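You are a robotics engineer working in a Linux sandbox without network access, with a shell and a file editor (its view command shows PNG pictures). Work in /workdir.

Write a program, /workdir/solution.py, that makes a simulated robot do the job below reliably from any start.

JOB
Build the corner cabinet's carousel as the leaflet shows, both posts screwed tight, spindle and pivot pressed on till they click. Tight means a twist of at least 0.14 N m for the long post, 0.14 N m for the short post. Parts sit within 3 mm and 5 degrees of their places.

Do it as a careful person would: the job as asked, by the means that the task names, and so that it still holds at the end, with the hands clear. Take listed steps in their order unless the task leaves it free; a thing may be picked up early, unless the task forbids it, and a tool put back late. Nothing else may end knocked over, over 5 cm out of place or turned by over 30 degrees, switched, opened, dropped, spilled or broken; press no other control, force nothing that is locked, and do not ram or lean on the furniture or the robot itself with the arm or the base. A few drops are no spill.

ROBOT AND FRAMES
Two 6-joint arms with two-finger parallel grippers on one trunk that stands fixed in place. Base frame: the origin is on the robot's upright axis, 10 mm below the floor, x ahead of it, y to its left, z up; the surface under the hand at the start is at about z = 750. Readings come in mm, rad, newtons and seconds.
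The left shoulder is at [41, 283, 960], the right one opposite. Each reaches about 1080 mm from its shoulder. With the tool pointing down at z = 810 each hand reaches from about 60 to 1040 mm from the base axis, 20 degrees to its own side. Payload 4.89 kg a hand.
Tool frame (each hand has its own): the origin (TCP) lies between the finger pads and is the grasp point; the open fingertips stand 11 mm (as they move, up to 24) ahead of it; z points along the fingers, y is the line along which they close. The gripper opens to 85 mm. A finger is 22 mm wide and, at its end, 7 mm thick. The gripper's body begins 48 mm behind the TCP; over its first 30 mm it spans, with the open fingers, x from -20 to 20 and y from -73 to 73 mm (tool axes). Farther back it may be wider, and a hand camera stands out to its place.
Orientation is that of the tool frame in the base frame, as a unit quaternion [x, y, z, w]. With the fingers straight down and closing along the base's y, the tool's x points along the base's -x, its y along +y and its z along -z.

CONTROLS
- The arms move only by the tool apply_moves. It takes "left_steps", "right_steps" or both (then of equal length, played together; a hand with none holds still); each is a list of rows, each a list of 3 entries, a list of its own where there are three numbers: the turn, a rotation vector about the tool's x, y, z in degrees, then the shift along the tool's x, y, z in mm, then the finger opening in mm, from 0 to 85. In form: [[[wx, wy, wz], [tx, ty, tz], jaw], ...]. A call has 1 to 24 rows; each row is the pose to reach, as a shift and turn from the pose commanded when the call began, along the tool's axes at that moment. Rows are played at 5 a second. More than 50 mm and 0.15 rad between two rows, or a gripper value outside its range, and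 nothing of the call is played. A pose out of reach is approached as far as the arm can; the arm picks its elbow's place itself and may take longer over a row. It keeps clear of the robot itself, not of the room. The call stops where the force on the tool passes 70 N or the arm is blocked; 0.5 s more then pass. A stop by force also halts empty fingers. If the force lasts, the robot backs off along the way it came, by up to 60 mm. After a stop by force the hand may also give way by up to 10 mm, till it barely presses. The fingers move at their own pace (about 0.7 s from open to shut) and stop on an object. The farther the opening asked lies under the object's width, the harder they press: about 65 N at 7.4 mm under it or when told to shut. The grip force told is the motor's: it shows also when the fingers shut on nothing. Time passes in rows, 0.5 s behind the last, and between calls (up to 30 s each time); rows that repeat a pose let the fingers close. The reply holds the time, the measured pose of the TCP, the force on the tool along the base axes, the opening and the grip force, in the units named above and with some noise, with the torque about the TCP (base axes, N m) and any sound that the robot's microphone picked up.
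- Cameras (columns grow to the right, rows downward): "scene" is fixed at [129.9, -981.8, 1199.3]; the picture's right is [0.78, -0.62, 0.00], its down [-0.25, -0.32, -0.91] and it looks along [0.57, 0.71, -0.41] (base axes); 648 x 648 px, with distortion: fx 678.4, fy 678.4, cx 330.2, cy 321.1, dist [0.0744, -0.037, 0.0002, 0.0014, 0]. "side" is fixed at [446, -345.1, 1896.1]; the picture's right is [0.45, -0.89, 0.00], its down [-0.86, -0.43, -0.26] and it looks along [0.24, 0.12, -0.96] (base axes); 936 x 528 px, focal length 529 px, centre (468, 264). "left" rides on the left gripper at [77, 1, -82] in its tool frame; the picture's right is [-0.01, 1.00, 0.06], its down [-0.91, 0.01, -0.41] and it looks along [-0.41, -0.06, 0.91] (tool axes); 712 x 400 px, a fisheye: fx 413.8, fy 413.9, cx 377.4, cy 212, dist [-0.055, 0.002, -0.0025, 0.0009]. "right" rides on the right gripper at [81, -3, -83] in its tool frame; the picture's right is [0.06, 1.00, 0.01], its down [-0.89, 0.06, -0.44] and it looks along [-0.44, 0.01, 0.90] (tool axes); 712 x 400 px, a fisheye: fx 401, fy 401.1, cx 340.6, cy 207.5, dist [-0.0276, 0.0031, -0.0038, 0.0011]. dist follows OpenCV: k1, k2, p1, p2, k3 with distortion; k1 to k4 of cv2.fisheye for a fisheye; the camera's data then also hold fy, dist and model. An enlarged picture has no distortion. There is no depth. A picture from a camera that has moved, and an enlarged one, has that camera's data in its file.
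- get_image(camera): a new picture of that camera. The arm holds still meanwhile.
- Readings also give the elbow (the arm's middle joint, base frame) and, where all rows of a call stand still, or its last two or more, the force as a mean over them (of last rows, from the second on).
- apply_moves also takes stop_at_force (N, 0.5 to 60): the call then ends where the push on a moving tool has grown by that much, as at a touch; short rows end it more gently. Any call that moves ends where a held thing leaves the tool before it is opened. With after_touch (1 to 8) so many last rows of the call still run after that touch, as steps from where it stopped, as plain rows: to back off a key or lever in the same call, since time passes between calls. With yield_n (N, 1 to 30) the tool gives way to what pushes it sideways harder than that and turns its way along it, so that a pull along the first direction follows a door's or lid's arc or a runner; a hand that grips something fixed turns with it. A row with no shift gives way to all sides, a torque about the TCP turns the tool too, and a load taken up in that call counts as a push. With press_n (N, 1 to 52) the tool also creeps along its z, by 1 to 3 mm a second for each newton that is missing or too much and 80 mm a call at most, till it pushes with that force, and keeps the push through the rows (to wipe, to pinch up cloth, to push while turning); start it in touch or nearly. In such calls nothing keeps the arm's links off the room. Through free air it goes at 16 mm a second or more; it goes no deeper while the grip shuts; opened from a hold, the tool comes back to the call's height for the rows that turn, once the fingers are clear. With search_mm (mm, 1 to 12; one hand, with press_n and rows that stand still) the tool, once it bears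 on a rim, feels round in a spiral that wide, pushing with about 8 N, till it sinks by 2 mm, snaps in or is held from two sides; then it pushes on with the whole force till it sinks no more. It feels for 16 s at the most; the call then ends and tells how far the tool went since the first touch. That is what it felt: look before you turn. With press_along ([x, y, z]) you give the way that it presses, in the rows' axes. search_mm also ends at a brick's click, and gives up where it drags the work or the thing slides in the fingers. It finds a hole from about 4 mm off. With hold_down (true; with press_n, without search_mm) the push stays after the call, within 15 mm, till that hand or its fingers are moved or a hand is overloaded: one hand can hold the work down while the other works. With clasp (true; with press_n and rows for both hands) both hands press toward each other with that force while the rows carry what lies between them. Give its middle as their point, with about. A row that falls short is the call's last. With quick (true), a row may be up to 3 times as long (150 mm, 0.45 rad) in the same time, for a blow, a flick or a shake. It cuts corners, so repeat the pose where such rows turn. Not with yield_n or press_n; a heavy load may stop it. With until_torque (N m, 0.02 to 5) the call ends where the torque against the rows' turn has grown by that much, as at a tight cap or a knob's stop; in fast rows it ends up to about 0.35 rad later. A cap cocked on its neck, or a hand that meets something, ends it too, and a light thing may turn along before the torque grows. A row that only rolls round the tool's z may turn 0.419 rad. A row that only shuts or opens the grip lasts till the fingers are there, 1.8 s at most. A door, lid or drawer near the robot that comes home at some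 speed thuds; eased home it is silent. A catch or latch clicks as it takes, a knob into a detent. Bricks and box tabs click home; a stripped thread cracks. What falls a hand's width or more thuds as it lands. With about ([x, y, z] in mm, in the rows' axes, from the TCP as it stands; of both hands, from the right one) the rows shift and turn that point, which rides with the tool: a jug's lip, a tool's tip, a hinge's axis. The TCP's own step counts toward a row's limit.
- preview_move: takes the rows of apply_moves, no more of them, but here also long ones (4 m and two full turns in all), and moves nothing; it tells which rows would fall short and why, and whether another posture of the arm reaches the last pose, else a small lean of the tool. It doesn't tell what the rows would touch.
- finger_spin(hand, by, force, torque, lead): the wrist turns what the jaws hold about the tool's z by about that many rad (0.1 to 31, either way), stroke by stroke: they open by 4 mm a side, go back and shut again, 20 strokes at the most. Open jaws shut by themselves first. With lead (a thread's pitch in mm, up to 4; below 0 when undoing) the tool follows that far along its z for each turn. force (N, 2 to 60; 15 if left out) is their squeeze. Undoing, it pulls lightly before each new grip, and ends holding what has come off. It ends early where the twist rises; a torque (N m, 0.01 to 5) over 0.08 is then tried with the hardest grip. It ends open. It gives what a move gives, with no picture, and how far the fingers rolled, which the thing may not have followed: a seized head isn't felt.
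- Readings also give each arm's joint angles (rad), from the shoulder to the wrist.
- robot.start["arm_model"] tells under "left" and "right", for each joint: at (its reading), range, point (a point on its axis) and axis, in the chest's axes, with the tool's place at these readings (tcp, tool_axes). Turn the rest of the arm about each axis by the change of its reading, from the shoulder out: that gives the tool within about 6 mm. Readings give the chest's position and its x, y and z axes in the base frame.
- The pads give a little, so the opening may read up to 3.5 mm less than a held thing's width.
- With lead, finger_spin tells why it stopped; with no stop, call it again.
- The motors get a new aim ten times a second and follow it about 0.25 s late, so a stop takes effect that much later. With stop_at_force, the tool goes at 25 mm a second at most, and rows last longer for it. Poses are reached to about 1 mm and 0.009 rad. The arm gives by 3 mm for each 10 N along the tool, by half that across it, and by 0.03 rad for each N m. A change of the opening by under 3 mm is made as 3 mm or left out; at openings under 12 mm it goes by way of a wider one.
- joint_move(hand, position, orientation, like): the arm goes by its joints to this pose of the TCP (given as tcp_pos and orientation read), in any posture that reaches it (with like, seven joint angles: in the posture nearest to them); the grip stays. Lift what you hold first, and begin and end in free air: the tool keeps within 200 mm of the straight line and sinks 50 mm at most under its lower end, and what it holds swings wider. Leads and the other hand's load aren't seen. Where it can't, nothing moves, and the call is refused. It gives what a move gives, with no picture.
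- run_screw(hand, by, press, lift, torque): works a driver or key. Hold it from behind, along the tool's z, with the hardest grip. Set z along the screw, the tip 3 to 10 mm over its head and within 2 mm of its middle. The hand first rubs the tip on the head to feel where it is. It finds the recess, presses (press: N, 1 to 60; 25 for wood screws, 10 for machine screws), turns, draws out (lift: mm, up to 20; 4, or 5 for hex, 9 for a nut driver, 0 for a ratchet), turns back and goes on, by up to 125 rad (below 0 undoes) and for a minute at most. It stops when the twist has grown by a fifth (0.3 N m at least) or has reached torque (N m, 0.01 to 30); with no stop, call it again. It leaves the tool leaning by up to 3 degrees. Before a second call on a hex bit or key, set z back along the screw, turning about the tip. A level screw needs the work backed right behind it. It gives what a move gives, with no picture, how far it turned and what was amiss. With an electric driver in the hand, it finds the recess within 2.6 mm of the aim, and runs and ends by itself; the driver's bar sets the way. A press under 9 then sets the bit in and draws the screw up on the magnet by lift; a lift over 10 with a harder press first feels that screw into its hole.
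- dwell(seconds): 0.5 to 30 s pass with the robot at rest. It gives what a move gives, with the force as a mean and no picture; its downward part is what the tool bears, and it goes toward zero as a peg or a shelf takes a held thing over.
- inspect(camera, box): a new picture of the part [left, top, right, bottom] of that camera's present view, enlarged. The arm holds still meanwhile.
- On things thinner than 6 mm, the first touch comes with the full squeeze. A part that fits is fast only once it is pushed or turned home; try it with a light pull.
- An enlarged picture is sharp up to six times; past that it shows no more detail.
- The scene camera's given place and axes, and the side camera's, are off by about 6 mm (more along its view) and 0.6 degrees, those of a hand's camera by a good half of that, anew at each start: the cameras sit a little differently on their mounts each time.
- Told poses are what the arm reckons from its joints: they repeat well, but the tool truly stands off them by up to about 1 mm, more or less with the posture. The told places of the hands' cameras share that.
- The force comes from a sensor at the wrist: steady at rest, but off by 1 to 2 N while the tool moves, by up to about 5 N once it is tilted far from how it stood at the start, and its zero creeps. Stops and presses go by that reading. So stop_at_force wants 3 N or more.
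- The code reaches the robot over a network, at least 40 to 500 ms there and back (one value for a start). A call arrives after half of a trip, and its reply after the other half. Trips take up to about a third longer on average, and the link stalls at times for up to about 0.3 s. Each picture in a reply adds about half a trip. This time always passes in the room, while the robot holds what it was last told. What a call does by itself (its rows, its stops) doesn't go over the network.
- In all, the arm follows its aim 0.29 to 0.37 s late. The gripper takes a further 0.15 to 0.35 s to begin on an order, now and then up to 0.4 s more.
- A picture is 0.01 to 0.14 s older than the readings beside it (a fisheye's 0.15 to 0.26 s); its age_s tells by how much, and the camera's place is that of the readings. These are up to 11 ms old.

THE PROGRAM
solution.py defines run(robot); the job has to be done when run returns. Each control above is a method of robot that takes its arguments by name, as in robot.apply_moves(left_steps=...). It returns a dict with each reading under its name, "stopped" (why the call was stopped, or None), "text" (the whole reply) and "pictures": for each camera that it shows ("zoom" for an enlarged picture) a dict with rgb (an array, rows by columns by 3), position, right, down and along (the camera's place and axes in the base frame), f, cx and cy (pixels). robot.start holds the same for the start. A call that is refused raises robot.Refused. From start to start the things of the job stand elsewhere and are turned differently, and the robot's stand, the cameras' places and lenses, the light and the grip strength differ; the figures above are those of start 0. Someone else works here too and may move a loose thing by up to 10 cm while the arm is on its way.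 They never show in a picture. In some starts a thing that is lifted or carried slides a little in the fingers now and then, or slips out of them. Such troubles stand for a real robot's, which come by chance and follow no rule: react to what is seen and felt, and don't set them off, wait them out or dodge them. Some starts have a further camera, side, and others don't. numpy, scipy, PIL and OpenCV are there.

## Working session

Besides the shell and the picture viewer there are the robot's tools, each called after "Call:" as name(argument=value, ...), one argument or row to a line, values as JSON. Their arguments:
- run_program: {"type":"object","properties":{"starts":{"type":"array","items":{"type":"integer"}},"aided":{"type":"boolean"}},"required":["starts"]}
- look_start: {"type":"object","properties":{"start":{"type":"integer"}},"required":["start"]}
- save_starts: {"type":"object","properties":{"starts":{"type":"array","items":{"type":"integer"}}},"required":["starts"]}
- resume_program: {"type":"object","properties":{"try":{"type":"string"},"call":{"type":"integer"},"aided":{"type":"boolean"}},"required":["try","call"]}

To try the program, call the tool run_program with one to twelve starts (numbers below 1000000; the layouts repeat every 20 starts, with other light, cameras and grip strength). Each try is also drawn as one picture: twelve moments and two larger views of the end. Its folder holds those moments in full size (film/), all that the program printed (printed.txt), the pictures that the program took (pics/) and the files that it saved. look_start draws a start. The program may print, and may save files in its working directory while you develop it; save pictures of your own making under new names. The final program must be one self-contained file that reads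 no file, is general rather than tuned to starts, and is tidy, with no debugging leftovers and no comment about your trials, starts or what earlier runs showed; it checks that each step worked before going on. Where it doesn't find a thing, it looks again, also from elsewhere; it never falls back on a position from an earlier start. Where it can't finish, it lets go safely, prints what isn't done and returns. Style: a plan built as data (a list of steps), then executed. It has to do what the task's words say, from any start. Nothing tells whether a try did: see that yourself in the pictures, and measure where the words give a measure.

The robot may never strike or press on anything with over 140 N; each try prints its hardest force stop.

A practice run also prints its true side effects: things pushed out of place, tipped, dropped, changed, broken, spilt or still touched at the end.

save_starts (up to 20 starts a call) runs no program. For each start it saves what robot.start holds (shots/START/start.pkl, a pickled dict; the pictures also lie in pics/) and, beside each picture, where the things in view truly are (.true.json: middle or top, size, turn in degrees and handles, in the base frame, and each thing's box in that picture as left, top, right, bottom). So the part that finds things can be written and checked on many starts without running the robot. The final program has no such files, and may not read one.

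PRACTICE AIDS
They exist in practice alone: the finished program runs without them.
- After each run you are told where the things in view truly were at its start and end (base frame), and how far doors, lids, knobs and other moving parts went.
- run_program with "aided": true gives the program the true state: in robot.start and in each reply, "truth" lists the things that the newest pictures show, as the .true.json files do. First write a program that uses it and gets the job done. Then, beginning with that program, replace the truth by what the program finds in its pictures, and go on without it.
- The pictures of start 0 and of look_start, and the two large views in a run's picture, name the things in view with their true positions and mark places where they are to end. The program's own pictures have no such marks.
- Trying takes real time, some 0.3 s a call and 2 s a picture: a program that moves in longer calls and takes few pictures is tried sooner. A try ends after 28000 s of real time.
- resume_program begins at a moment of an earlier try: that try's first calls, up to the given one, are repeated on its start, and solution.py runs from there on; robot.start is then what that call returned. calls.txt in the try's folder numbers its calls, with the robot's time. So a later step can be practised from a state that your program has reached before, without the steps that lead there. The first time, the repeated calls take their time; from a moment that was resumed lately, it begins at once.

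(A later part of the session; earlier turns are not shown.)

```bash
cd /workdir && cat src/g_steps.py
```

```text
# ------------------------------------------------------- finding and fetching

def seats_for(bench, step, choice=1):
    """The step's part in its place, in every turn that will do; a divider has the choice of so many free slots."""
    foot = np.append(column(bench).pos[:2], bench.built[0].at(step.height)[2])
    if step.kind == "divider":
        shelf = mount_for(bench, step.kind)
        slots = [shelf.rot @ yawed(90 * quarter) for quarter in range(4)]
        slots = [(shelf.at(DECKS["shelf"]) + 80.5 * shelf.scale * slot[:, 0], slot) for slot in slots]
        free = [pair for pair in slots if all(length(part.pos - pair[0]) > 30 for part in bench.built)]
        free.sort(key=lambda pair: -pair[0][1])
        return [bench.model(step.kind, foot, slot @ yawed(turn)) for foot, slot in free[:choice] for turn in (0, 180)]
    turns = range(0, 360, 90 if step.kind == "shelf" else 15)
    return [bench.model(step.kind, foot, bench.built[0].rot @ yawed(turn)) for turn in turns]


def follow_mount(bench, mount, found):
    """Move what is built so far to where its part mount was found."""
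    was = copy.copy(mount)
    riders = bench.built[bench.built.index(mount):] if mount.shape.period else []
    for part in bench.built:
        part.put(part.carried(was, found) if part in riders else part.shifted(found.pos - was.pos))


def relocate(bench, part):
    """Find a part again that has been moved, alone or with what bears it."""
    trays = [tray for tray in bench.of_kind("tray") if tray.distance(part.pos) < 3]
    if part in bench.built:
        bearer, group = [other for other in bench.built if other.kind in DECKS][-1], bench.built
    elif trays:
        bearer, group = trays[0], [other for other in bench.parts if trays[0].distance(other.pos) < 3]
    else:
        bearer, group = part, [part]
    views = bench.glances(bearer.middle, bearer.radius + 120)
    for view in views:
        view.blockers = [solid for solid in view.blockers if solid not in group]
    support, found = pinpoint(views, bearer, 120, 45)
    moved = support > LIKELY and length(found.marks - bearer.marks).max() > 4
    if moved and bearer.kind in DECKS:
        was = copy.copy(bearer)
        for other in group:
            other.put(other.carried(was, found))
    elif part in bench.loose:
        bench.loose.remove(part)
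        bench.loose.append(search(bench, part.kind, part.pos))


def choose(bench, step):
    """A loose part for the step, a fallen one before the others, and the arm to bring it."""
    seats = seats_for(bench, step)
    if not [part for part in bench.loose if part.kind == step.kind]:
        bench.loose.append(search(bench, step.kind, seats[0].pos))
    leftward = (seats[0].pos - column(bench).pos)[1]
    plans = [lambda arm, part: plan_grasp(bench, arm, part, seats),
             lambda arm, part: plan_grasp(bench, arm, part, stopovers(bench, arm, part, seats)),
             lambda arm, part: not part.sunk and plan_nudge(bench, arm, part)]

    def effort(option):
        plan, arm, part = option
        wrong_side = step.kind == "divider" and leftward * arm.shoulder[1] < 0
        astray = part.askew or not part.upright or length((part.pos - column(bench).pos)[:2]) < 130
        return (not astray, plans.index(plan),
                length(part.pos - arm.shoulder) + 400 * wrong_side + 500 * (arm is not bench.arms_for(part.pos)[0])
                + length(arm.aim.pos - seats[0].pos) / 4)

    options = itertools.product(plans, bench.arms, [part for part in bench.loose if part.kind == step.kind])
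    for plan, arm, part in sorted(options, key=effort):
        with bench.supposing_parked(bench.other(arm)):
            if plan(arm, part):
                return part, arm
    raise Trouble(f"no {step.kind} can be brought to its place")


def fetch(bench, step):
    """Take up a part for the step, by way of a stopover if it lies awkwardly; gives the arm that holds it."""
    part, arm = choose(bench, step)
    bench.park(bench.other(arm))
    if step.kind == "shelf":  # once held, it hides the post
        follow_mount(bench, column(bench), examine(bench, arm, column(bench)))
    seats = seats_for(bench, step)
    part.put(examine(bench, arm, part))
    if not plan_grasp(bench, arm, part, seats):
        places = stopovers(bench, arm, part, seats)
        if not plan_grasp(bench, arm, part, places):
            nudge(bench, arm, part)
            raise Missing(part)
        take(bench, arm, part, places)
        part = best_seat(bench, arm, arm.load, places)[1] or part
        if step.kind == "divider":
            return hand_over(bench, arm, part)
        arm.source = part
        put_back(bench, arm)
        part.put(examine(bench, arm, part))
    take(bench, arm, part, seats)
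    return arm


def nudge(bench, arm, part):
    """Push or drag a part that can't be grasped where it lies into the open."""
    stroke = plan_nudge(bench, arm, part)
    if stroke is None:
        raise Trouble(f"the {part.kind} can't be got at")
    start, end, drag = stroke
    bench.failed.append(start)
    arm.set_jaw(0)
    bench.travel(arm, backed_off(start))
    if drag:
        arm.play(sweep(arm.aim, start.shifted(3 * UP), 4) + sweep(start, start.shifted(-6 * UP), 2), stop_at_force=4)
        arm.play([arm.aim.shifted(-1.5 * UP)])
    if drag or not arm.play(sweep(arm.aim, start, 4), stop_at_force=5):
        arm.play(sweep(arm.aim, arm.aim.shifted(end.pos - start.pos), 4), stop_at_force=8 if drag else 3.5)
    arm.play(sweep(arm.aim, backed_off(arm.aim), 8))


def hand_over(bench, giver, place):
    """Hold a divider out at place and have the other hand take it; gives that arm."""
    taker, width = bench.other(giver), width_of(place)
    bench.travel(giver, ORIGIN.carried(giver.load, place))
    pose = min((pose for cost, pose, _ in top_grasps(giver.held, GRIPS[place.kind]) if not cost),
               key=lambda pose: abs(taker.roll(pose)))
    bench.travel(taker, backed_off(pose, 2), width + 16)
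    if not taker.play(sweep(taker.aim, pose, 5), stop_at_force=5):
        taker.set_jaw(0)
    if not taker.grips(width):
        let_go(taker, 2)
        bench.park(taker)
        put_back(bench, giver)
        raise Trouble(f"the {place.kind} wasn't taken over")
    refuge = min(bench.vacant(place) or bench.clearings, key=lambda spot: length(spot - taker.shoulder))
    taker.take_on(giver.held, set_down(replace(place, rot=yawed(heading(place.rot[:, 0]))), refuge), doubtful=True)
    let_go(giver, 2)
    bench.park(giver)
    return taker


def take(bench, arm, part, seats):
    """Grasp the part so that it can go into one of the seats, and lift it."""
    grasp = plan_grasp(bench, arm, part, seats)
    if grasp is None:
        raise Trouble(f"the {part.kind} can't be grasped")
    seize(bench, arm, part, *grasp)
    bench.loose.remove(part)
    arm.take_on(part, part, doubtful=part.askew)
    start = arm.aim
    if arm.play(sweep(start, start.shifted(UP * 10), 4)) or arm.read("force")[2] < -12:
        arm.play(sweep(arm.aim, start, 4))
        bench.loose.append(part)
        let_go(arm)
        raise Trouble(f"the {part.kind} doesn't come free")
    lift = next((h for h in range(20, 240, 10) if not 0 > bench.room(arm, start.shifted(UP * h)) - 12 > -99), 40)
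    arm.glide(sweep(arm.aim, start.shifted(UP * lift), 8), jaw=0 if part.kind == "shelf" else None)


def seize(bench, arm, part, pose, opening, width):
    """Bring the open fingers round the part and shut them."""
    edgewise = part.kind == "divider" and width > width_of(part)
    arm.set_jaw(opening)
    bench.travel(arm, backed_off(pose))
    view = arm.look(*focus(part), bench.besides(part))
    if len(view.outline(part)[0]) > 40 and pinpoint([view], part, 3)[0] < 0.35:
        raise Missing(part)
    probe = sweep(pose, pose.shifted(4.6 * pose.rot[:, 2]), 1) if edgewise else []  # feels for what it lies on
    if arm.play(sweep(arm.aim, pose, 5) + probe, stop_at_force=4 if edgewise else 6) or edgewise:
        bear_down(arm, fingertip(opening) - fingertip(width) - 0.7)  # the fingertips advance as they shut
    if length(arm.pose.pos - pose.pos) < 3.6:
        # A hard grip would lever a shelf against the bench, and shoot a divider out by its edges.
        arm.set_jaw(width - 3.5 if edgewise or part.kind == "shelf" else 0)
        if arm.grips(width):
            return
        arm.set_jaw(opening)
    bench.failed.append(pose)
    arm.play(sweep(arm.aim, backed_off(arm.aim), 14))
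    raise Missing(part)


# ----------------------------------------------------------------- placing

def fit_load(views, held, tool, slid):
    """Fit a held part, which may have slid between the pads; gives its support, and the part."""
    sigma = [0.3, 0.7, 0.3, 0.5, 0.2, 0.5]
    if slid:
        held, sigma = snap(views, held, 15, 20, tool[:, [2, 0, 1]]), [2, 1, 2, 0.5, 2, 0.5]
    x = fit(lambda x: [(view, held.moved(tool @ x[:3], tool @ x[3:])) for view in views], sigma)
    held = held.moved(tool @ x[:3], tool @ x[3:])
    return backing(views, held), held


def regard_load(bench, arm):
    """Measure with the hand's own camera how the load lies; gives whether that could be made out."""
    held, tool = arm.held, arm.pose.rot
    eye = arm.camera.carried(ORIGIN, arm.pose).pos
    rays = unit((replace(held, shape=HUB) if held.kind == "shelf" else held).marks - eye)
    middle = unit(rays.min(0) + rays.max(0))
    view = arm.look(eye + 100 * middle, 100 * length(rays - middle).max() + 12, bench.parts)
    view.blockers.pop()
    drops = -UP * spaced(1.5, 24, 0.5)[:, None]
    sagged = held.shifted(drops[view.agreement(held, drops, 0.5).argmax()])
    support, held = max([fit_load([view], held, tool, slid=False), fit_load([view], sagged, tool, slid=False)],
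                        key=lambda pair: pair[0] - 0.04 * (length(pair[1].pos - held.pos) > 1.5))
    if support > FAIR:
        arm.load = held.carried(arm.pose, ORIGIN)
    return support > FAIR


def ask_other_hand(bench, arm, mount):
    """Measure the load against the mount under it with the other hand's camera."""
    held, helper = arm.held, bench.other(arm)
    point = (held.middle + mount.top) / 2
    views = bench.watch(helper, point, length(point - held.middle) + held.radius, held, tilts=(25, 40, 55, 70))
    bench.park(helper)
    support, found = fit_load(views, held, arm.pose.rot, slid=True)
    if support < LIKELY:
        raise Trouble(f"the {held.kind} can't be made out in the fingers")
    for view in views:
        view.blockers = [found if solid is mount else solid for solid in view.blockers]
    support, seen = pinpoint(views, mount, 3)
    arm.load = found.shifted((mount.pos - seen.pos) * (support > LIKELY)).carried(arm.pose, ORIGIN)


def regard_mount(bench, arm, seat, above):
    """Go to the pose above by way of another side, and measure from both what the load goes onto."""
    mount = mount_for(bench, seat.kind)
    yaw, tilt, _ = angles(above)
    if tilt < -10 and seat.kind != "divider":  # the load would hide it
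        above = above.shifted(55 * yawed(yaw)[:, 0])
    sides = [above.turned(UP * turn, mount.pos) for turn in (50, -50, 35, -35)]
    sides = [pose for pose in sides if bench.room(arm, pose) > 5]
    sides.sort(key=lambda pose: abs(arm.roll(pose) - arm.roll(arm.aim)) + abs(arm.roll(pose) - arm.roll(above)))
    point, radius = (mount.top - 12 * UP, 50) if seat.kind != "divider" else ((2 * seat.middle + mount.top) / 3, 100)
    views = []
    for pose in [*sides[:1], above]:
        bench.travel(arm, pose)
        views.append(arm.look(point, radius, bench.besides(mount)))
    support, found = pinpoint(views, mount, 15, 10 if mount.kind == "shelf" else 0, 1.5)
    if support < LIKELY:
        raise Missing(mount)
    follow_mount(bench, mount, found if mount.kind == "shelf" else replace(found, rot=mount.rot))


def line_up(bench, arm, step):
    """Bring the load over its seat and measure both; gives the seat."""
    bench.park(bench.other(arm))
    seat = (best_seat(bench, arm, arm.load, seats_for(bench, step))[1]
            or best_seat(bench, arm, arm.load, seats_for(bench, step, choice=4))[1])
    if seat is None:
        put_back(bench, arm)
        raise Trouble(f"the {step.kind} can't be put in as it is held")
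    mount = mount_for(bench, step.kind)
    was = copy.copy(mount)
    above = ORIGIN.carried(arm.load, seat).shifted(UP * (hover_height(bench, seat) + 18))
    if step.kind == "shelf":
        bench.travel(arm, above)
    else:
        regard_mount(bench, arm, seat, above)
    if not regard_load(bench, arm) or arm.doubtful:
        ask_other_hand(bench, arm, mount)
    return seat.carried(was, mount)


def lower(bench, arm, step, seat):
    """Let the load down into its seat, feeling round for the way in where it catches."""
    mouth, proud = hover_height(bench, seat) - HOVER, step.proud * bench.scale
    deep = proud + np.clip(mouth - 24, 2.5, 13)  # from here on, nothing but its seat can stop it
    end, force, creep = (0.7, 4, 1.2) if seat.kind == "divider" else (min(proud, 4) - 4, 8, 1.5)
    if seat.kind == "spindle":  # the pads may meet the post before it is down
        deep = DROP

    def over(height):
        return ORIGIN.carried(arm.load, seat).shifted(UP * height)

    def height_left():
        return arm.held.pos[2] - seat.pos[2]

    arm.glide(sweep(arm.aim, over(mouth + 10), 15))
    offsets = [np.zeros(3)] + [yawed(turn)[:, 0] * size for size in (1.1, 2.2) for turn in (0, 180, 60, 240, 120, 300)]
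    for index, offset in enumerate(offsets):
        heights = [height_left()]
        while heights[-1] > end:
            slow = heights[-1] > mouth - 24 or heights[-1] < deep
            heights.append(max(end, heights[-1] - (creep if slow else 5)))
        poses = [over(height).shifted(offset) for height in heights]
        arm.play(sweep(arm.aim, poses[0], 5) + poses[1:], stop_at_force=force)
        if height_left() > deep and index % 4 == 0:
            regard_load(bench, arm)
        if step.kind.endswith("post") and height_left() < proud / 2:  # beside the stud, then
            break
        if height_left() < deep:
            return
        arm.play([arm.aim.shifted(UP * 2.5)])
    arm.play(sweep(arm.aim, over(mouth + HOVER), 8))
    arm.doubtful = True
    raise Trouble(f"the {seat.kind} doesn't go in")


def let_go(arm, times=1):
    """Open the fingers and back off."""
    arm.load = None
    arm.set_jaw(max(15, arm.opening + 9))
    arm.glide(sweep(arm.aim, backed_off(arm.aim, times), 14))


def put_back(bench, arm):
    """Return the load to where it was taken from."""
    pose = ORIGIN.carried(arm.load, arm.source)
    bench.travel(arm, pose.shifted(UP * (arm.source.sunk + 25)))
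    arm.play(sweep(arm.aim, pose, 3), stop_at_force=6)
    bench.loose.append(arm.source)
    let_go(arm)


# --------------------------------------------------------------- fastening

LEAD = 1.5  # of the posts' threads, in a turn
SNUG, TIGHT = 0.07, 0.35  # N m


def rest(bench, arm, seat):
    """Leave the part to its own weight."""
    let_go(arm)


def twist(arm, seat, turn, pace, **options):
    """Turn the tool clockwise about the seat's axis, following the thread; gives why it stopped."""
    start = arm.aim
    return arm.play([start.turned(-UP * angle, seat.pos).shifted(-UP * LEAD * angle / 360)
                     for angle in spaced(0, turn, pace)[1:]], **options)


def stroke_left(arm):
    return arm.roll(arm.aim) + ROLL_LIMIT - 2


def bear_down(arm, depth):
    """Aim this far under where the tool is, so that the arm's give makes the push."""
    arm.play(sweep(arm.aim, arm.aim.shifted(UP * (arm.pose.pos[2] - depth - arm.aim.pos[2])), 4))


def regrip(bench, arm, seat):
    """Take the post anew from straight above, with the wrist turned all the way back."""
    post = replace(seat, pos=np.append(seat.pos[:2], max(seat.pos[2], arm.held.pos[2])))
    pose = Pose(next(top_grasps(post, GRIPS[post.kind]))[1].pos, attitude(arm.bearing(post.pos) + ROLL_LIMIT - 2, 0))
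    bear_down(arm, 0)
    if arm.aim.rot[2, 2] < -0.995:
        arm.load = None
        arm.set_jaw(width_of(post) + 9)
        arm.glide([pose.turned(UP * angle, pose.pos) for angle in spaced(arm.roll(arm.aim) - arm.roll(pose), 0, 22)])
    else:
        let_go(arm)
        bench.travel(arm, backed_off(pose, 2), width_of(post) + 25)
        arm.glide(sweep(arm.aim, pose, 8))
    arm.set_jaw(0)
    arm.load = post.carried(arm.pose, ORIGIN)


def tighten(arm, seat, torque):
    """Turn on bit by bit, pushing so that the base stays; gives whether the twist has reached torque."""
    bear_down(arm, 11)
    for _ in range(12):
        twist(arm, seat, 4, 2)
        if arm.read("ft_torque")[2] > torque:
            return True
    return False


def screw(bench, arm, seat):
    """Run a post down its thread, stroke by stroke, and tighten it."""
    turns = itertools.takewhile(lambda turn: bench.room(arm, arm.aim.turned(-UP * turn, seat.pos), bare=True) > 8,
                                range(10, 130, 10))
    bear_down(arm, 1.5)
    twist(arm, seat, max(turns, default=0), 7.5)  # starts the thread, so that the post stands by itself
    regrip(bench, arm, seat)
    slack, snug = arm.read("ft_torque")[2], False
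    for _ in range(30):
        if not snug:
            bear_down(arm, 2.5)
            snug = twist(arm, seat, min(166, stroke_left(arm)), 7, until_torque=SNUG)
        elif tighten(arm, seat, slack + TIGHT):
            bear_down(arm, 0)
            return let_go(arm)
        else:
            snug = False
        snug = snug or arm.read("ft_torque")[2] > slack + SNUG
        if stroke_left(arm) < 50:
            regrip(bench, arm, seat)
    if arm.play(sweep(arm.aim, arm.pose.shifted(UP * 15), 1), stop_at_force=10):
        let_go(arm)
    raise Trouble(f"the {seat.kind} doesn't get tight")


def press(bench, arm, seat):
    """Push a part home with the shut fingers, harder and harder till it clicks."""
    let_go(arm)
    home = Pose(seat.top + UP * fingertip(0), attitude(arm.bearing(seat.pos), 0))
    bench.loose.append(seat)
    bench.travel(arm, home.shifted(UP * 20))
    arm.set_jaw(0)
    for force in (10, 24, 40, 56, 60):
        arm.play(sweep(arm.aim, home.shifted(-UP * (force * 0.55 + 2)), 2), stop_at_force=force)
        if arm.clicks:
            break
    arm.glide(sweep(arm.aim, home.shifted(UP * 30), 10))
    arm.set_jaw(60)
    if not arm.clicks:
        raise Trouble(f"the {seat.kind} doesn't click")
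    bench.loose.remove(seat)


# -------------------------------------------------------------------- plan

@dataclass(frozen=True)
class Step:
    kind: str
    height: float  # of the part's foot over the bench, at nominal size
    fasten: object = rest
    proud: float = 0.0  # how much higher it stands before it is fastened


def tier(height):
    """A shelf on its bearing, with four dividers and a lock ring."""
    return [Step("bearing", height), Step("shelf", height + 10),
            *(Step("divider", height + 13) for _ in range(4)), Step("lock ring", height + 50)]


PLAN = [
    Step("long post", 32, screw, 8),
    *tier(32),
    Step("sleeve", 94),
    Step("short post", 202, screw, 7),
    *tier(194),
    Step("spindle", 270, press, 2),
    Step("pivot", 310, press, 2),
]


def confirm(bench):
    """Check that the part last put in sits in its seat, and count it as built."""
    seat = bench.pending
    found = examine(bench, bench.nearest_hand(seat.pos), seat)
    bench.pending = None
    if length(found.pos - seat.pos) > 3:
        seat.put(found)
        raise Trouble(f"the {seat.kind} doesn't sit in its place")
    bench.loose.remove(seat)
    bench.built.append(seat)
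    if seat.kind in COLUMN:
        follow_mount(bench, seat, found)
    else:
        seat.put(found)


def fit_part(bench, step):
    """One attempt at a step; it goes on with a part that is still held, or unchecked, from the last."""
    if bench.pending not in bench.loose:
        arm = next((arm for arm in bench.arms if arm.load is not None), None) or fetch(bench, step)
        seat = line_up(bench, arm, step)
        lower(bench, arm, step, seat)
        step.fasten(bench, arm, seat)
        bench.pending = seat
        bench.loose.append(seat)
    confirm(bench)


def retrieve(bench, step, lost):
    """Find a part that has left the fingers; from right over its seat, it will have fallen in."""
    seat = min(seats_for(bench, step, choice=4), key=lambda seat: length(seat.marks - lost.marks).max())
    if length((seat.pos - lost.pos)[:2]) > 15:
        bench.loose.append(search(bench, step.kind, lost.middle))
    else:
        bench.loose.append(seat.shifted(UP * step.proud))
        bench.pending = bench.loose[-1] if step.fasten is rest else None


def carry_out(bench, step):
    """Do a step, finding again what has gone astray on the way."""
    try:
        fit_part(bench, step)
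    except Missing as trouble:
        if trouble.part in bench.parts:
            relocate(bench, trouble.part)
        else:
            retrieve(bench, step, trouble.part)
        raise


def unload(bench, arm):
    """Put what the arm holds back, or else onto whatever is under it."""
    with contextlib.suppress(Trouble):
        put_back(bench, arm)
    if arm.load is not None:
        arm.play(sweep(arm.aim, arm.aim.shifted(UP * (bench.level - arm.held.skin[:, 2].min())), 5), stop_at_force=5)
        let_go(arm)


def withdraw(bench):
    """Put down what is held and take the hands out of the way."""
    for arm in sorted(bench.arms, key=lambda arm: arm.load is not None):
        with contextlib.suppress(Trouble):
            if arm.load is not None:
                unload(bench, arm)
        with contextlib.suppress(Trouble):
            persist(bench.park, arm)


def run(robot):
    bench = Bench(robot)
    remaining = list(PLAN)
    try:
        survey(bench)
        while remaining:
            persist(carry_out, bench, remaining[0], tries=8)
            remaining.pop(0)
        print("The carousel is built.")
    except Trouble as trouble:
        print(f"Stopped, as {trouble}. Not fitted: {', '.join(step.kind for step in remaining)}.")
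    withdraw(bench)
```

```bash
cd /workdir && cat src/f_grasps.py src/e_survey.py
```

```text
# ------------------------------------------------------------------ grasps

@dataclass(frozen=True)
class Grip:
    """How a kind of part is held while upright."""
    width: float
    tip: float  # height of the fingers' lowest corner above the part's foot
    depth: float  # from the fingertips to where the part's axis crosses the pads
    tilts: tuple  # of the tool, the best first


GRIPS = {
    "long post": Grip(25, 136, 14, (0, 15, 30, 45)),
    "short post": Grip(25, 52, 14, (0, 15, 30, 45)),
    "sleeve": Grip(34, 72, 14, (0, 15, 30, 45)),
    "bearing": Grip(52, 1.2, 9, (0, 20, 40)),
    "lock ring": Grip(62, 1.5, 9, (0, 20, 40)),
    "shelf": Grip(48.8, 9, 13, (40,)),
    "divider": Grip(4, 30, 12, (0, 12, -12, 24, -24, 36)),
    "spindle": Grip(23, 19, 13, (0, 20, 40)),
    "pivot": Grip(42, 8, 11, (0, 20, 40)),
}
COLUMN = ("base", "long post", "short post", "spindle")  # what the other parts go onto
HOVER = 14.0  # a part waits this high over what it goes onto
DROP = 7.0  # a part may be let go this high over its seat
BACK_OFF = 40.0  # the hand comes and goes this far along its fingers


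def width_of(part):
    return GRIPS[part.kind].width * part.scale


def backed_off(pose, times=1):
    return pose.shifted(-times * BACK_OFF * pose.rot[:, 2])


def column(bench):
    return [part for part in bench.built if part.kind in COLUMN][-1]


def mount_for(bench, kind):
    """The built part that a kind of part goes onto."""
    return [part for part in bench.built if part.kind == "shelf"][-1] if kind == "divider" else column(bench)


def hover_height(bench, seat):
    return mount_for(bench, seat.kind).top[2] + HOVER - seat.pos[2]


def top_grasps(part, grip):
    """Ways to hold a part from its top: how awkward each is, the tool's pose and the width held."""
    width = width_of(part)
    yaws = {"divider": (0, 180), "shelf": (45, 135, 225, 315)}.get(part.kind, range(0, 360, 12))
    for yaw, tilt in itertools.product(yaws, grip.tilts):
        rot = attitude(yaw, tilt)
        contact = UP * (grip.tip * part.scale + np.abs(rot[2]) @ (11, 0, grip.depth))
        pose = Pose(contact - rot[:, 2] * (fingertip(width) - grip.depth), rot)
        yield 4 * abs(tilt), pose.carried(ORIGIN, part), width


def edge_grasps(part):
    """The same for a divider on its face: at either end, between its shoulder and its bottom edge."""
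    face, width = rotation((-90 * np.sign(part.rot[2, 1]), 0, 0)), 36 * part.scale
    for end, yaw in itertools.product((1, -1), (0, 180)):
        rot = face @ attitude(yaw, 0)
        contact = np.array([end * (43 * part.scale + 11), 0, width / 2])
        yield 150, Pose(contact - rot[:, 2] * (fingertip(width) - 1.2), rot).carried(ORIGIN, part), width


def side_grasps(part):
    """The same for a round part on its side: across it, with the tool leaning along it, or end to end."""
    grip, width, span = GRIPS[part.kind], width_of(part), part.shape.height * part.scale
    depths = (0, width / 2 - 1.5), (30, 5.0)  # of the pads' lowest corner under the part's axis
    tilts = 0, 15, -15, 25, -25, 35, -35, 45, -45, 55, -55
    for yaw, tilt, (cost, depth), share in itertools.product((0, 180), tilts, depths, (0, -0.12, -0.24, 0.1)):
        rot = attitude(heading(part.rot[:, 2]) + yaw, tilt)
        sin, _, cos = np.abs(rot[2])
        inward = min(11, depth / 2 / max(sin, 0.01))
        contact = (np.sign(tilt) * (11 - inward), 0, fingertip(width) - (depth - inward * sin) / cos)
        place = part.at(grip.tip + grip.depth + share * part.shape.height)
        if not cost or abs(tilt) < 20:
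            yield cost + abs(tilt) / 4 + 100 * abs(share), Pose(place - rot @ contact, rot), width
    for yaw in (90, -90) if span < 68 and not part.askew else ():
        rot = attitude(heading(part.rot[:, 2]) + yaw, 0)
        yield 150, Pose(part.middle + UP * (fingertip(span) - 7), rot), span


def grasps(part):
    """All the ways to hold a part, as it rests, from above."""
    grip, rise = GRIPS[part.kind], part.rot[2, 2]
    ways = list(top_grasps(part, grip))
    if part.kind == "divider":
        ways += edge_grasps(part) if abs(part.rot[2, 1]) > 0.5 else []
    elif rise < -0.8:
        ways += top_grasps(part.moved(turn=180 * part.rot[:, 0]), replace(grip, tip=1, tilts=(45, -45)))
    elif rise < 0.8:
        ways += side_grasps(part)
    return [(cost, pose, width) for cost, pose, width in ways if pose.rot[2, 2] < -0.5]


def cheapest(options, surcharge):
    """The least total cost and its option, among pairs of base cost and option.

    surcharge gives an option's further cost, which is slow to reckon, and what to keep of it.
    """
    best = np.inf, None
    for cost, option in sorted(options, key=lambda pair: pair[0]):
        if cost >= best[0]:
            break
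        more, result = surcharge(option)
        if cost + more < best[0]:
            best = cost + more, result
    return best


def crowding(bench, arm, pose, opening, lift, ignore=()):
    """The cost of working at pose, backing off from it and rising by lift; infinite where that can't be done."""
    if bench.room(arm, pose, opening, ignore=ignore, bare=True) < 0.2:
        return np.inf
    poses = [backed_off(pose), *(pose.shifted(UP * height) for height in spaced(10, lift, 50))]
    room = min(bench.room(arm, other, opening, ignore=ignore, bare=True) for other in poses)
    snug = bench.room(arm, pose, min(WIDEST, opening + 4), ignore=ignore, bare=True) < 0.2
    return np.inf if room < 0.2 else 14 * max(0.0, 8 - room) + 60 * snug


def best_seat(bench, arm, load, seats):
    """The cost of putting a load into the handiest of the seats, and that seat."""
    opening = width_of(load) + 8
    liked = 50 if load.kind.endswith("post") else 0  # leaves room to start the thread
    options = []
    for seat in seats:
        pose = ORIGIN.carried(load, seat)
        if pose.rot[2, 2] < -0.4:
            options.append((abs(arm.roll(pose) - liked) / 2 + 60 * (1 + pose.rot[2, 2]), (pose, seat)))

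    def surcharge(option):
        pose, seat = option
        if bench.room(arm, pose.shifted(UP * (DROP - 2)), width_of(load), bare=True) < 0:
            return np.inf, None
        return crowding(bench, arm, pose, opening, max(0, hover_height(bench, seat)) + 20), seat

    return cheapest(options, surcharge)


def plan_grasp(bench, arm, part, seats):
    """The best pose, opening and width for arm to take the part and put it into one of the seats, or None."""
    known = {}

    def surcharge(option):
        pose, opening, _ = option
        load = part.carried(pose, ORIGIN)
        key = tuple(np.append(load.pos, 100 * load.rot[:, 0 if part.shape.period else 2:]).round())
        if key not in known and bench.room(arm, pose, opening, [part]) > 0:
            known[key] = best_seat(bench, arm, load, seats)[0]
        if known.get(key, np.inf) == np.inf:
            return np.inf, None
        return known[key] + crowding(bench, arm, pose, opening, part.sunk + 45, [part]) + bench.misgivings(pose), option

    options = [(cost + abs(arm.roll(pose)) / 2 + extra, (pose, max(width + gap, 15), width))
               for cost, pose, width in grasps(part) for gap, extra in ((11, 0), (5, 25))]
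    return cheapest(options, surcharge)[1]


def set_down(part, place):
    """The part, turned as it is, resting on the bench at place."""
    return replace(part.shifted(place - np.append(part.middle[:2], part.skin[:, 2].min())), sunk=0.0)


def stopovers(bench, arm, part, seats):
    """Where arm may bring a part that lies awkwardly, so that it can be taken anew and put into one of the seats.

    A divider is held out to the other hand; other parts are laid on a vacant stretch of the bench.
    """
    if part.kind == "divider":
        place, lean = (arm.shoulder[0] + 480, 0, bench.level + 370), rotation((45 * np.sign(arm.shoulder[1]), 0, 0))
        return [bench.model(part.kind, place, lean @ yawed(turn)) for turn in (0, 180)]
    if part.rot[2, 2] < 0.8:
        part = replace(part, rot=rotation((88 if part.kind == "pivot" else 90, 0, 0)))
    places = []
    for place, turn in itertools.product(bench.vacant(part), range(0, 360, 30)):
        laid = set_down(part.moved(turn=UP * turn), place)
        grasp = plan_grasp(bench, arm, laid, seats)
        if grasp and abs(arm.roll(grasp[0])) < 100:
            places += [laid.moved(turn=spin * laid.rot[:, 2]) for spin in range(0, 360, 6)]
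    return places


def touching(point, rot):
    """The tool pose with these axes at which the lowest edge of the shut fingertips is at point."""
    return Pose(point - rot @ (-11 * np.sign(round(rot[2, 0], 2)), 0, fingertip(0)), rot)


def pushes(arm, part, way):
    """Tool poses from which the shut fingers push a part along way, with how awkward each is."""
    across, skin = np.cross(UP, way), part.skin - part.middle
    low, high = skin[:, 2].min(), skin[:, 2].max()
    for tip, side, tilt in itertools.product(np.linspace(low + 1, high - 2.5, 4), (90, -90), (0, 25, -25)):
        met = skin[(skin[:, 2] > tip) & (np.abs(skin @ across) < 13)]
        if len(met):
            pose = touching(part.middle + way * ((met @ way).min() - 13) + UP * tip, attitude(heading(way) + side, tilt))
            yield 20 + (tip - low) / 2 + abs(tilt) + abs(arm.roll(pose)) / 20, pose


def drags(arm, part):
    """The same for dragging it with the fingertips pressed on a level spot of it."""
    spots = np.vstack([part.skin, part.world(part.shape.patches)])
    level = (part.distance(spots[:, None] + level_grid(3, 3) - 2 * UP) < 0).all(1) & (part.distance(spots + 3 * UP) > 2)
    spots, rolls = spots[level][::1 + level.sum() // 12], part.shape.period is None and abs(part.rot[2, 2]) < 0.9
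    for spot, turn, tilt in itertools.product(spots, range(-135, 136, 45), (0, 20, -20, 40, -40)):
        pose = touching(spot, attitude(arm.bearing(spot) + turn, tilt))
        yield 80 * rolls + (length(spot - part.middle) + abs(tilt)) / 2 + abs(turn) / 20, pose


def hemming(bench, part, shift):
    """How much of the part, once shifted, would be too close to other things for the hand to take it."""
    probes = np.array([yawed(turn)[:, 0] * gap + UP * height for turn in range(0, 360, 45)
                       for gap, height in ((1, 3), (8, 3), (20, 3), (30, 55), (45, 130), (60, 215))])
    points = part.marks + shift + probes[:, None]
    return np.any([other.distance(points) < 0 for other in bench.besides(part)], (0, 2)).mean()


def plan_nudge(bench, arm, part):
    """The poses from and to which the shut fingers move a part into the open, and whether they drag it; or None."""
    inland = np.mean([other.pos for other in [*bench.of_kind("tray"), bench.built[0]]] + bench.clearings, axis=0)
    holds = [(cost, pose, True) for cost, pose in drags(arm, part) if bench.room(arm, pose, 0, [part]) > 1]
    options = []
    for turn, stroke in itertools.product(range(0, 360, 15), (25, 50, 100)):
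        shift = stroke * yawed(heading(part.rot[:, np.abs(part.rot[2]).argmin()]) + turn)[:, 0]
        outlook = (400 * hemming(bench, part, shift) + 200 * hemming(bench, part, shift / 2) + stroke / 3
                   + max(150, length(part.middle + shift - inland)) / 5)
        for cost, start, drag in holds + [(*push, False) for push in pushes(arm, part, unit(shift))]:
            options.append((outlook + cost + bench.misgivings(start), (start, start.shifted(shift), drag)))

    def surcharge(option):
        start, end, _ = option
        clear = all(bench.room(arm, pose, 0, [part]) > 0.5
                    for pose in [end, start, backed_off(end), backed_off(start), *sweep(start, end, 8)])
        return 0 if clear and bench.room(arm, start.shifted(2 * UP), 0) > 0.2 else np.inf, option

    return cheapest(options, surcharge)[1]


# ------------------------------------------------------------------ survey

STOCK = {"divider": 8, "lock ring": 2, "bearing": 2, "sleeve": 1, "pivot": 1,
         "long post": 1, "spindle": 1, "short post": 1}
SUNK = {"divider": 18, "sleeve": 18, "long post": 18, "short post": 17.5, "spindle": 16}  # into their trays
DECKS = {"tray": 22, "base": 18, "shelf": 3.2}  # what a part can lie on, and how high
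OTHER_FACES = {"divider": (45, 90, 135), "sleeve": (90,), "long post": (90,), "short post": (90,),
               "spindle": (90,), "pivot": (68, 180)}  # tilts at which a part also rests
SURE, FAIR, LIKELY = 0.62, 0.54, 0.45  # grades of support
PLAIN_SHELF = Shape(SHAPES["shelf"].tubes[:2], colour="pale", patches=SHAPES["shelf"].patches)
PLAIN_HUB = Shape(SHAPES["shelf"].tubes[:1])
HUB = shelf_shape(rim=False)


def overview(bench, arm, turn=0.0):
    """A picture of the whole bench from high up."""
    place = np.array([arm.shoulder[0] + 390, 0.6 * arm.shoulder[1], bench.level + 450])
    bench.travel(arm, Pose(place, attitude(turn, 10)), WIDEST)
    return arm.look(place + (100, 0, -450), 480)


def spot_shelves(bench):
    """Rough places of the two shelves, the left one first."""
    found = []
    for turn, arm in itertools.product((0, 25, -25), bench.arms):
        view = overview(bench, arm, turn)
        for scale in (0.91, 0.95, 0.99, 1.03, 1.07):
            model = Part(np.append(arm.aim.pos[:2], bench.level), np.eye(3), "shelf", PLAIN_SHELF, scale)
            found += hunt(view, model, 900, 3)
        found.sort(key=lambda pair: -pair[0])
        shelves = [part for support, part in found if support > 0.45]
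        shelves = shelves[:1] + [part for part in shelves if length(part.pos - shelves[0].pos) > 250][:1]
        if len(shelves) == 2 and arm is bench.arms[1]:
            return sorted(shelves, key=lambda part: -part.pos[1])
    raise Trouble("the shelves were not found")


def calibrate(bench, arm, rough):
    """Measure a shelf from many sides, and with it how camera and wrist truly sit."""
    sides = [(0, -15, 430), (0, 30, 240), (0, 0, 200), (-80, 0, 200), (-45, 30, 260), (-80, 0, 380),
             (80, 0, 380), (80, 0, 200), (45, 30, 260)]
    arm.set_error(np.zeros(8))
    views = []
    for turn, tilt, distance in sides:
        pose = arm.viewpoint(rough.top, arm.bearing(rough.top) + turn, tilt, distance)
        if bench.room(arm, pose) > 20 and bench.route(arm, pose):
            bench.travel(arm, pose)
            views.append(arm.look(rough.top, 170 if distance > 300 else 60))
            if len(views) == 1:
                rough = snap(views, rough, 120)
    if len(views) < 5:
        raise Trouble("too few views of a shelf")
    error, shelf = solve_camera(views, rough)
    views = [view.corrected(error) for view in views]
    if min(view.support(shelf) for view in views) < 0.55:
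        raise Trouble("the views of a shelf don't agree")
    arm.set_error(error)
    arm.white = float(np.percentile(views[0].warmth(shelf.pos + level_grid(80, 10)), 30))
    return shelf


def hub_pixel(view, rough):
    """Where the top of a shelf's hub is in the picture, whatever its distance."""
    hub = replace(rough, shape=PLAIN_HUB)
    hubs = [snap([view], hub.shifted(share * (hub.top - view.eye)), 30) for share in np.linspace(-0.18, 0.18, 13)]
    return view.project(max(hubs, key=lambda part: view.agreement(part, np.zeros((1, 3)), 0.5)[0]).top)


def solve_camera(views, rough):
    """The camera's error and the shelf, with its size, that make the views agree."""
    pixels = [hub_pixel(view, rough) for view in views]

    def hub_misfit(x):
        misfits = [view.corrected(x[:6]).project(rough.top + x[6:]) - pixel for view, pixel in zip(views, pixels)]
        return np.append(misfits, x[:6] / (4, 4, 6, 0.5, 0.5, 0.5))

    def resized(part, factor):
        return replace(part, pos=part.top + factor * (part.pos - part.top), scale=part.scale * factor)

    def likeness(part):
        return sum(view.corrected(error).agreement(part, np.zeros((1, 3)), 1.0)[0] for view in views)

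    def solved(x):
        return error + x[:8], resized(shelf.moved(x[8:11], UP * x[11]), 1 + x[12] / 100)

    first = least_squares(hub_misfit, np.zeros(9), loss="soft_l1", f_scale=3).x
    error, shelf = np.append(first[:6], (0, 0)), rough.shifted(first[6:])
    sigma = [3, 3, 3, 0.4, 0.4, 0.4, 0.2, 0.2, 5, 5, 5, 3, 2]
    for shape, swing, spread in ((HUB, 45, 0.08), (HUB, 3, 0.02), (SHAPES["shelf"], 3, 0.02)):
        shelf = replace(shelf, shape=shape)
        shelf = max((shelf.moved(turn=UP * yaw) for yaw in spaced(-swing, swing, 0.3 + swing / 50)), key=likeness)
        shelf = max((resized(shelf, 1 + change) for change in np.linspace(-spread, spread, 15)), key=likeness)
        error, shelf = solved(fit(lambda x: [(view.corrected(solved(x)[0]), solved(x)[1]) for view in views],
                                  sigma, (2, 1.5, 1, 0.6, 0.5)))
    return error, shelf


def resting_places(bench, kind, centre, reach, usual):
    """Each way in which a part can rest near centre: a model of it, and a test of where it can.

    The usual way is upright in a tray, or on the bench for what is too big for that.
    """
    decks = bench.of_kind(*DECKS)
    homes = bench.of_kind("tray") if kind in STOCK else [None]
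    grounds = homes if usual or kind not in STOCK else [None, *decks]
    for ground, tilt in itertools.product(grounds, (0,) if usual else (0, *OTHER_FACES.get(kind, ()))):
        if ground is not None and length((ground.pos - centre)[:2]) > reach + ground.radius / 2:
            continue
        height = bench.level if ground is None else ground.at(DECKS[ground.kind])[2]
        model = bench.model(kind, centre, rotation((tilt, 0, 0)), SUNK.get(kind, 0) if usual else 0)
        lowest = model.skin[:, 2].min() + model.sunk * model.scale

        def allowed(places, ground=ground, height=height):
            below = np.c_[places[:, :2], np.full(len(places), height - 1)]
            borne = True if ground is None else ground.distance(below) < 0
            return borne & np.all([(part.distance(places) > 1) & (part.distance(below + 3 * UP) > 0)
                                   for part in bench.parts], axis=0)

        yield model.shifted(np.append((centre - model.middle)[:2], height - lowest)), allowed


def rate(bench, views, part):
    """Fit a part to all the views that show it; gives how well they support it, and the part."""
    shares = [view.shows(part.marks).mean() for view in views]
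    known = any((other.distance(part.marks) < 4).mean() > 0.3 for other in bench.of_kind(part.kind))
    if known or max(shares) < 0.6 or any(other.distance(part.marks).min() < -4 for other in bench.parts):
        return 0.0, part
    views = [view for view, share in zip(views, shares) if share >= 0.6]
    part = settle(views, part, rise=0.5, reaches=(1.5, 0.7))
    return backing(views, part) * min(1.0, max(shares) / 0.8), part


def sightings(bench, views, kind, count):
    """Rated parts of a kind: first those that stand as usual, then those that lie about, then those that lean."""
    for usual in (True, False):
        hits = [(support * view.shows(part.marks).mean(), part, view) for view in views
                for model, allowed in resting_places(bench, kind, view.point, view.radius, usual)
                for support, part in hunt(view, model, 1.3 * view.radius, count + 3, allowed)]
        yield [rate(bench, views, part) for support, part, _ in hits if support > 0.2]
    leads = sorted(hits, key=lambda hit: -hit[0])[:6]
    yield [rate(bench, views, tumble(sorted(views, key=lambda other: other is not view), part))
           for _, part, view in leads]


def take_stock(bench, views, kind, count, stages=2):
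    """More parts of a kind as the views show them, the surest first; count is how many there should be."""
    found = []
    for view in views:
        view.blockers = [solid for solid in view.blockers if solid.kind == "fingers"] + bench.parts
    for stage, rated in zip(range(stages), sightings(bench, views, kind, count)):
        found += [(support - 0.08 * (stage == 2), part) for support, part in rated]  # a free fit always looks better
        chosen = []
        for support, part in sorted(found, key=lambda pair: -pair[0]):
            if support > LIKELY and all(other.distance(part.middle) > 18 for _, other in chosen):
                chosen.append((support, part))
        if sum(support > SURE for support, _ in chosen) >= count:
            break
    return [part for _, part in chosen]


def find_tray(bench, arm, near):
    """Find a tray, taking care over its ends, which look much like the dividers in it."""
    view = bench.glance(arm, near, 300)
    for tray in take_stock(bench, [view], "tray", 1, stages=1):
        shifts = tray.rot[:, 1] * spaced(-180, 180, 0.7)[:, None]
        slid = settle([view], tray.shifted(shifts[view.agreement(tray, shifts, 1, alone=True).argmax()]))
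        return max(tray, slid, key=view.support)
    return search(bench, "tray", near)


def survey(bench):
    """Calibrate both cameras and find everything on the bench."""
    for arm, rough in zip(bench.arms, spot_shelves(bench)):
        bench.park(bench.other(arm))
        bench.loose.append(persist(calibrate, bench, arm, rough))
    left, right = bench.loose
    bench.clearings = [left.pos, right.pos]
    middle = (left.pos + right.pos) / 2
    bench.level, bench.scale = middle[2], (left.scale + right.scale) / 2
    bench.forward = heading(left.pos - right.pos) - 90
    ahead, leftward, _ = yawed(bench.forward).T
    views = []
    for arm, shelf in zip(bench.arms[::-1], (right, left)):
        bench.park(bench.other(arm))
        if not bench.built:
            bench.built.append(search(bench, "base", middle))
            leaflet = Part(middle + 470 * ahead + 130 * UP, rotation(-60 * leftward) @ yawed(bench.forward),
                           "leaflet", SHAPES["leaflet"])
            view = bench.glance(arm, middle + 400 * ahead + 80 * UP, 400, tilt=25)
            bench.fixtures.append(snap([view], leaflet, 160, 15))
        tray = find_tray(bench, arm, (middle + 3 * shelf.pos) / 4 + 280 * ahead)
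        bench.fixtures.append(tray)
        views += [bench.glance(arm, tray.world((0, along, 50)), 165, distance=400) for along in (-130, 0, 130)]
    for kind, count in STOCK.items():
        bench.loose += take_stock(bench, views, kind, count)[:count]


def focus(part):
    """The point to look at on a part, and how much round it to take in."""
    point = part.at(max(part.shape.height - 25, part.shape.height / 2)) if part.upright else part.middle
    return point, 60 if part.upright and part.shape.period is None else part.radius + 15


def examine(bench, arm, part, least=LIKELY):
    """Look closely at a part from two sides; gives it as found, if with the least support."""
    views = bench.watch(arm, *focus(part), part)
    guesses = [part] if part.upright else [part, part.moved(turn=180 * UP)]
    support, found = max((pinpoint(views, guess, 10, 6, 3 if len(views) > 1 else 0) for guess in guesses),
                         key=lambda pair: pair[0])
    if support < least or min(view.support(found) for view in views) < least - 0.1:
        raise Missing(part)
    return found


def search(bench, kind, near):
    """Look for one more part of a kind, first round near and then all over the bench."""
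    near = np.append(near[:2], bench.level + 30)
    spots = near + level_grid(660, 220) @ yawed(bench.forward).T
    spots = [spot for spot in spots if min(length(part.pos - spot) - part.radius for part in bench.parts) < 120]
    spots = [near, *sorted(spots, key=lambda spot: length(spot - near))][:14]
    for spot in spots if bench.sought.count(kind) < 3 else ():
        with contextlib.suppress(Trouble):
            views = bench.glances(spot, 200 if SHAPES[kind].radius < 100 else 290)
            for part in take_stock(bench, views, kind, 1, stages=3)[:2]:
                with contextlib.suppress(Missing):
                    return examine(bench, bench.nearest_hand(spot), part, FAIR)
    bench.sought.append(kind)
    raise Trouble(f"no {kind} was found")


def persist(action, *arguments, tries=3):
    """Repeat an action that runs into trouble."""
    for _ in range(tries - 1):
        with contextlib.suppress(Trouble):
            return action(*arguments)
    return action(*arguments)
```

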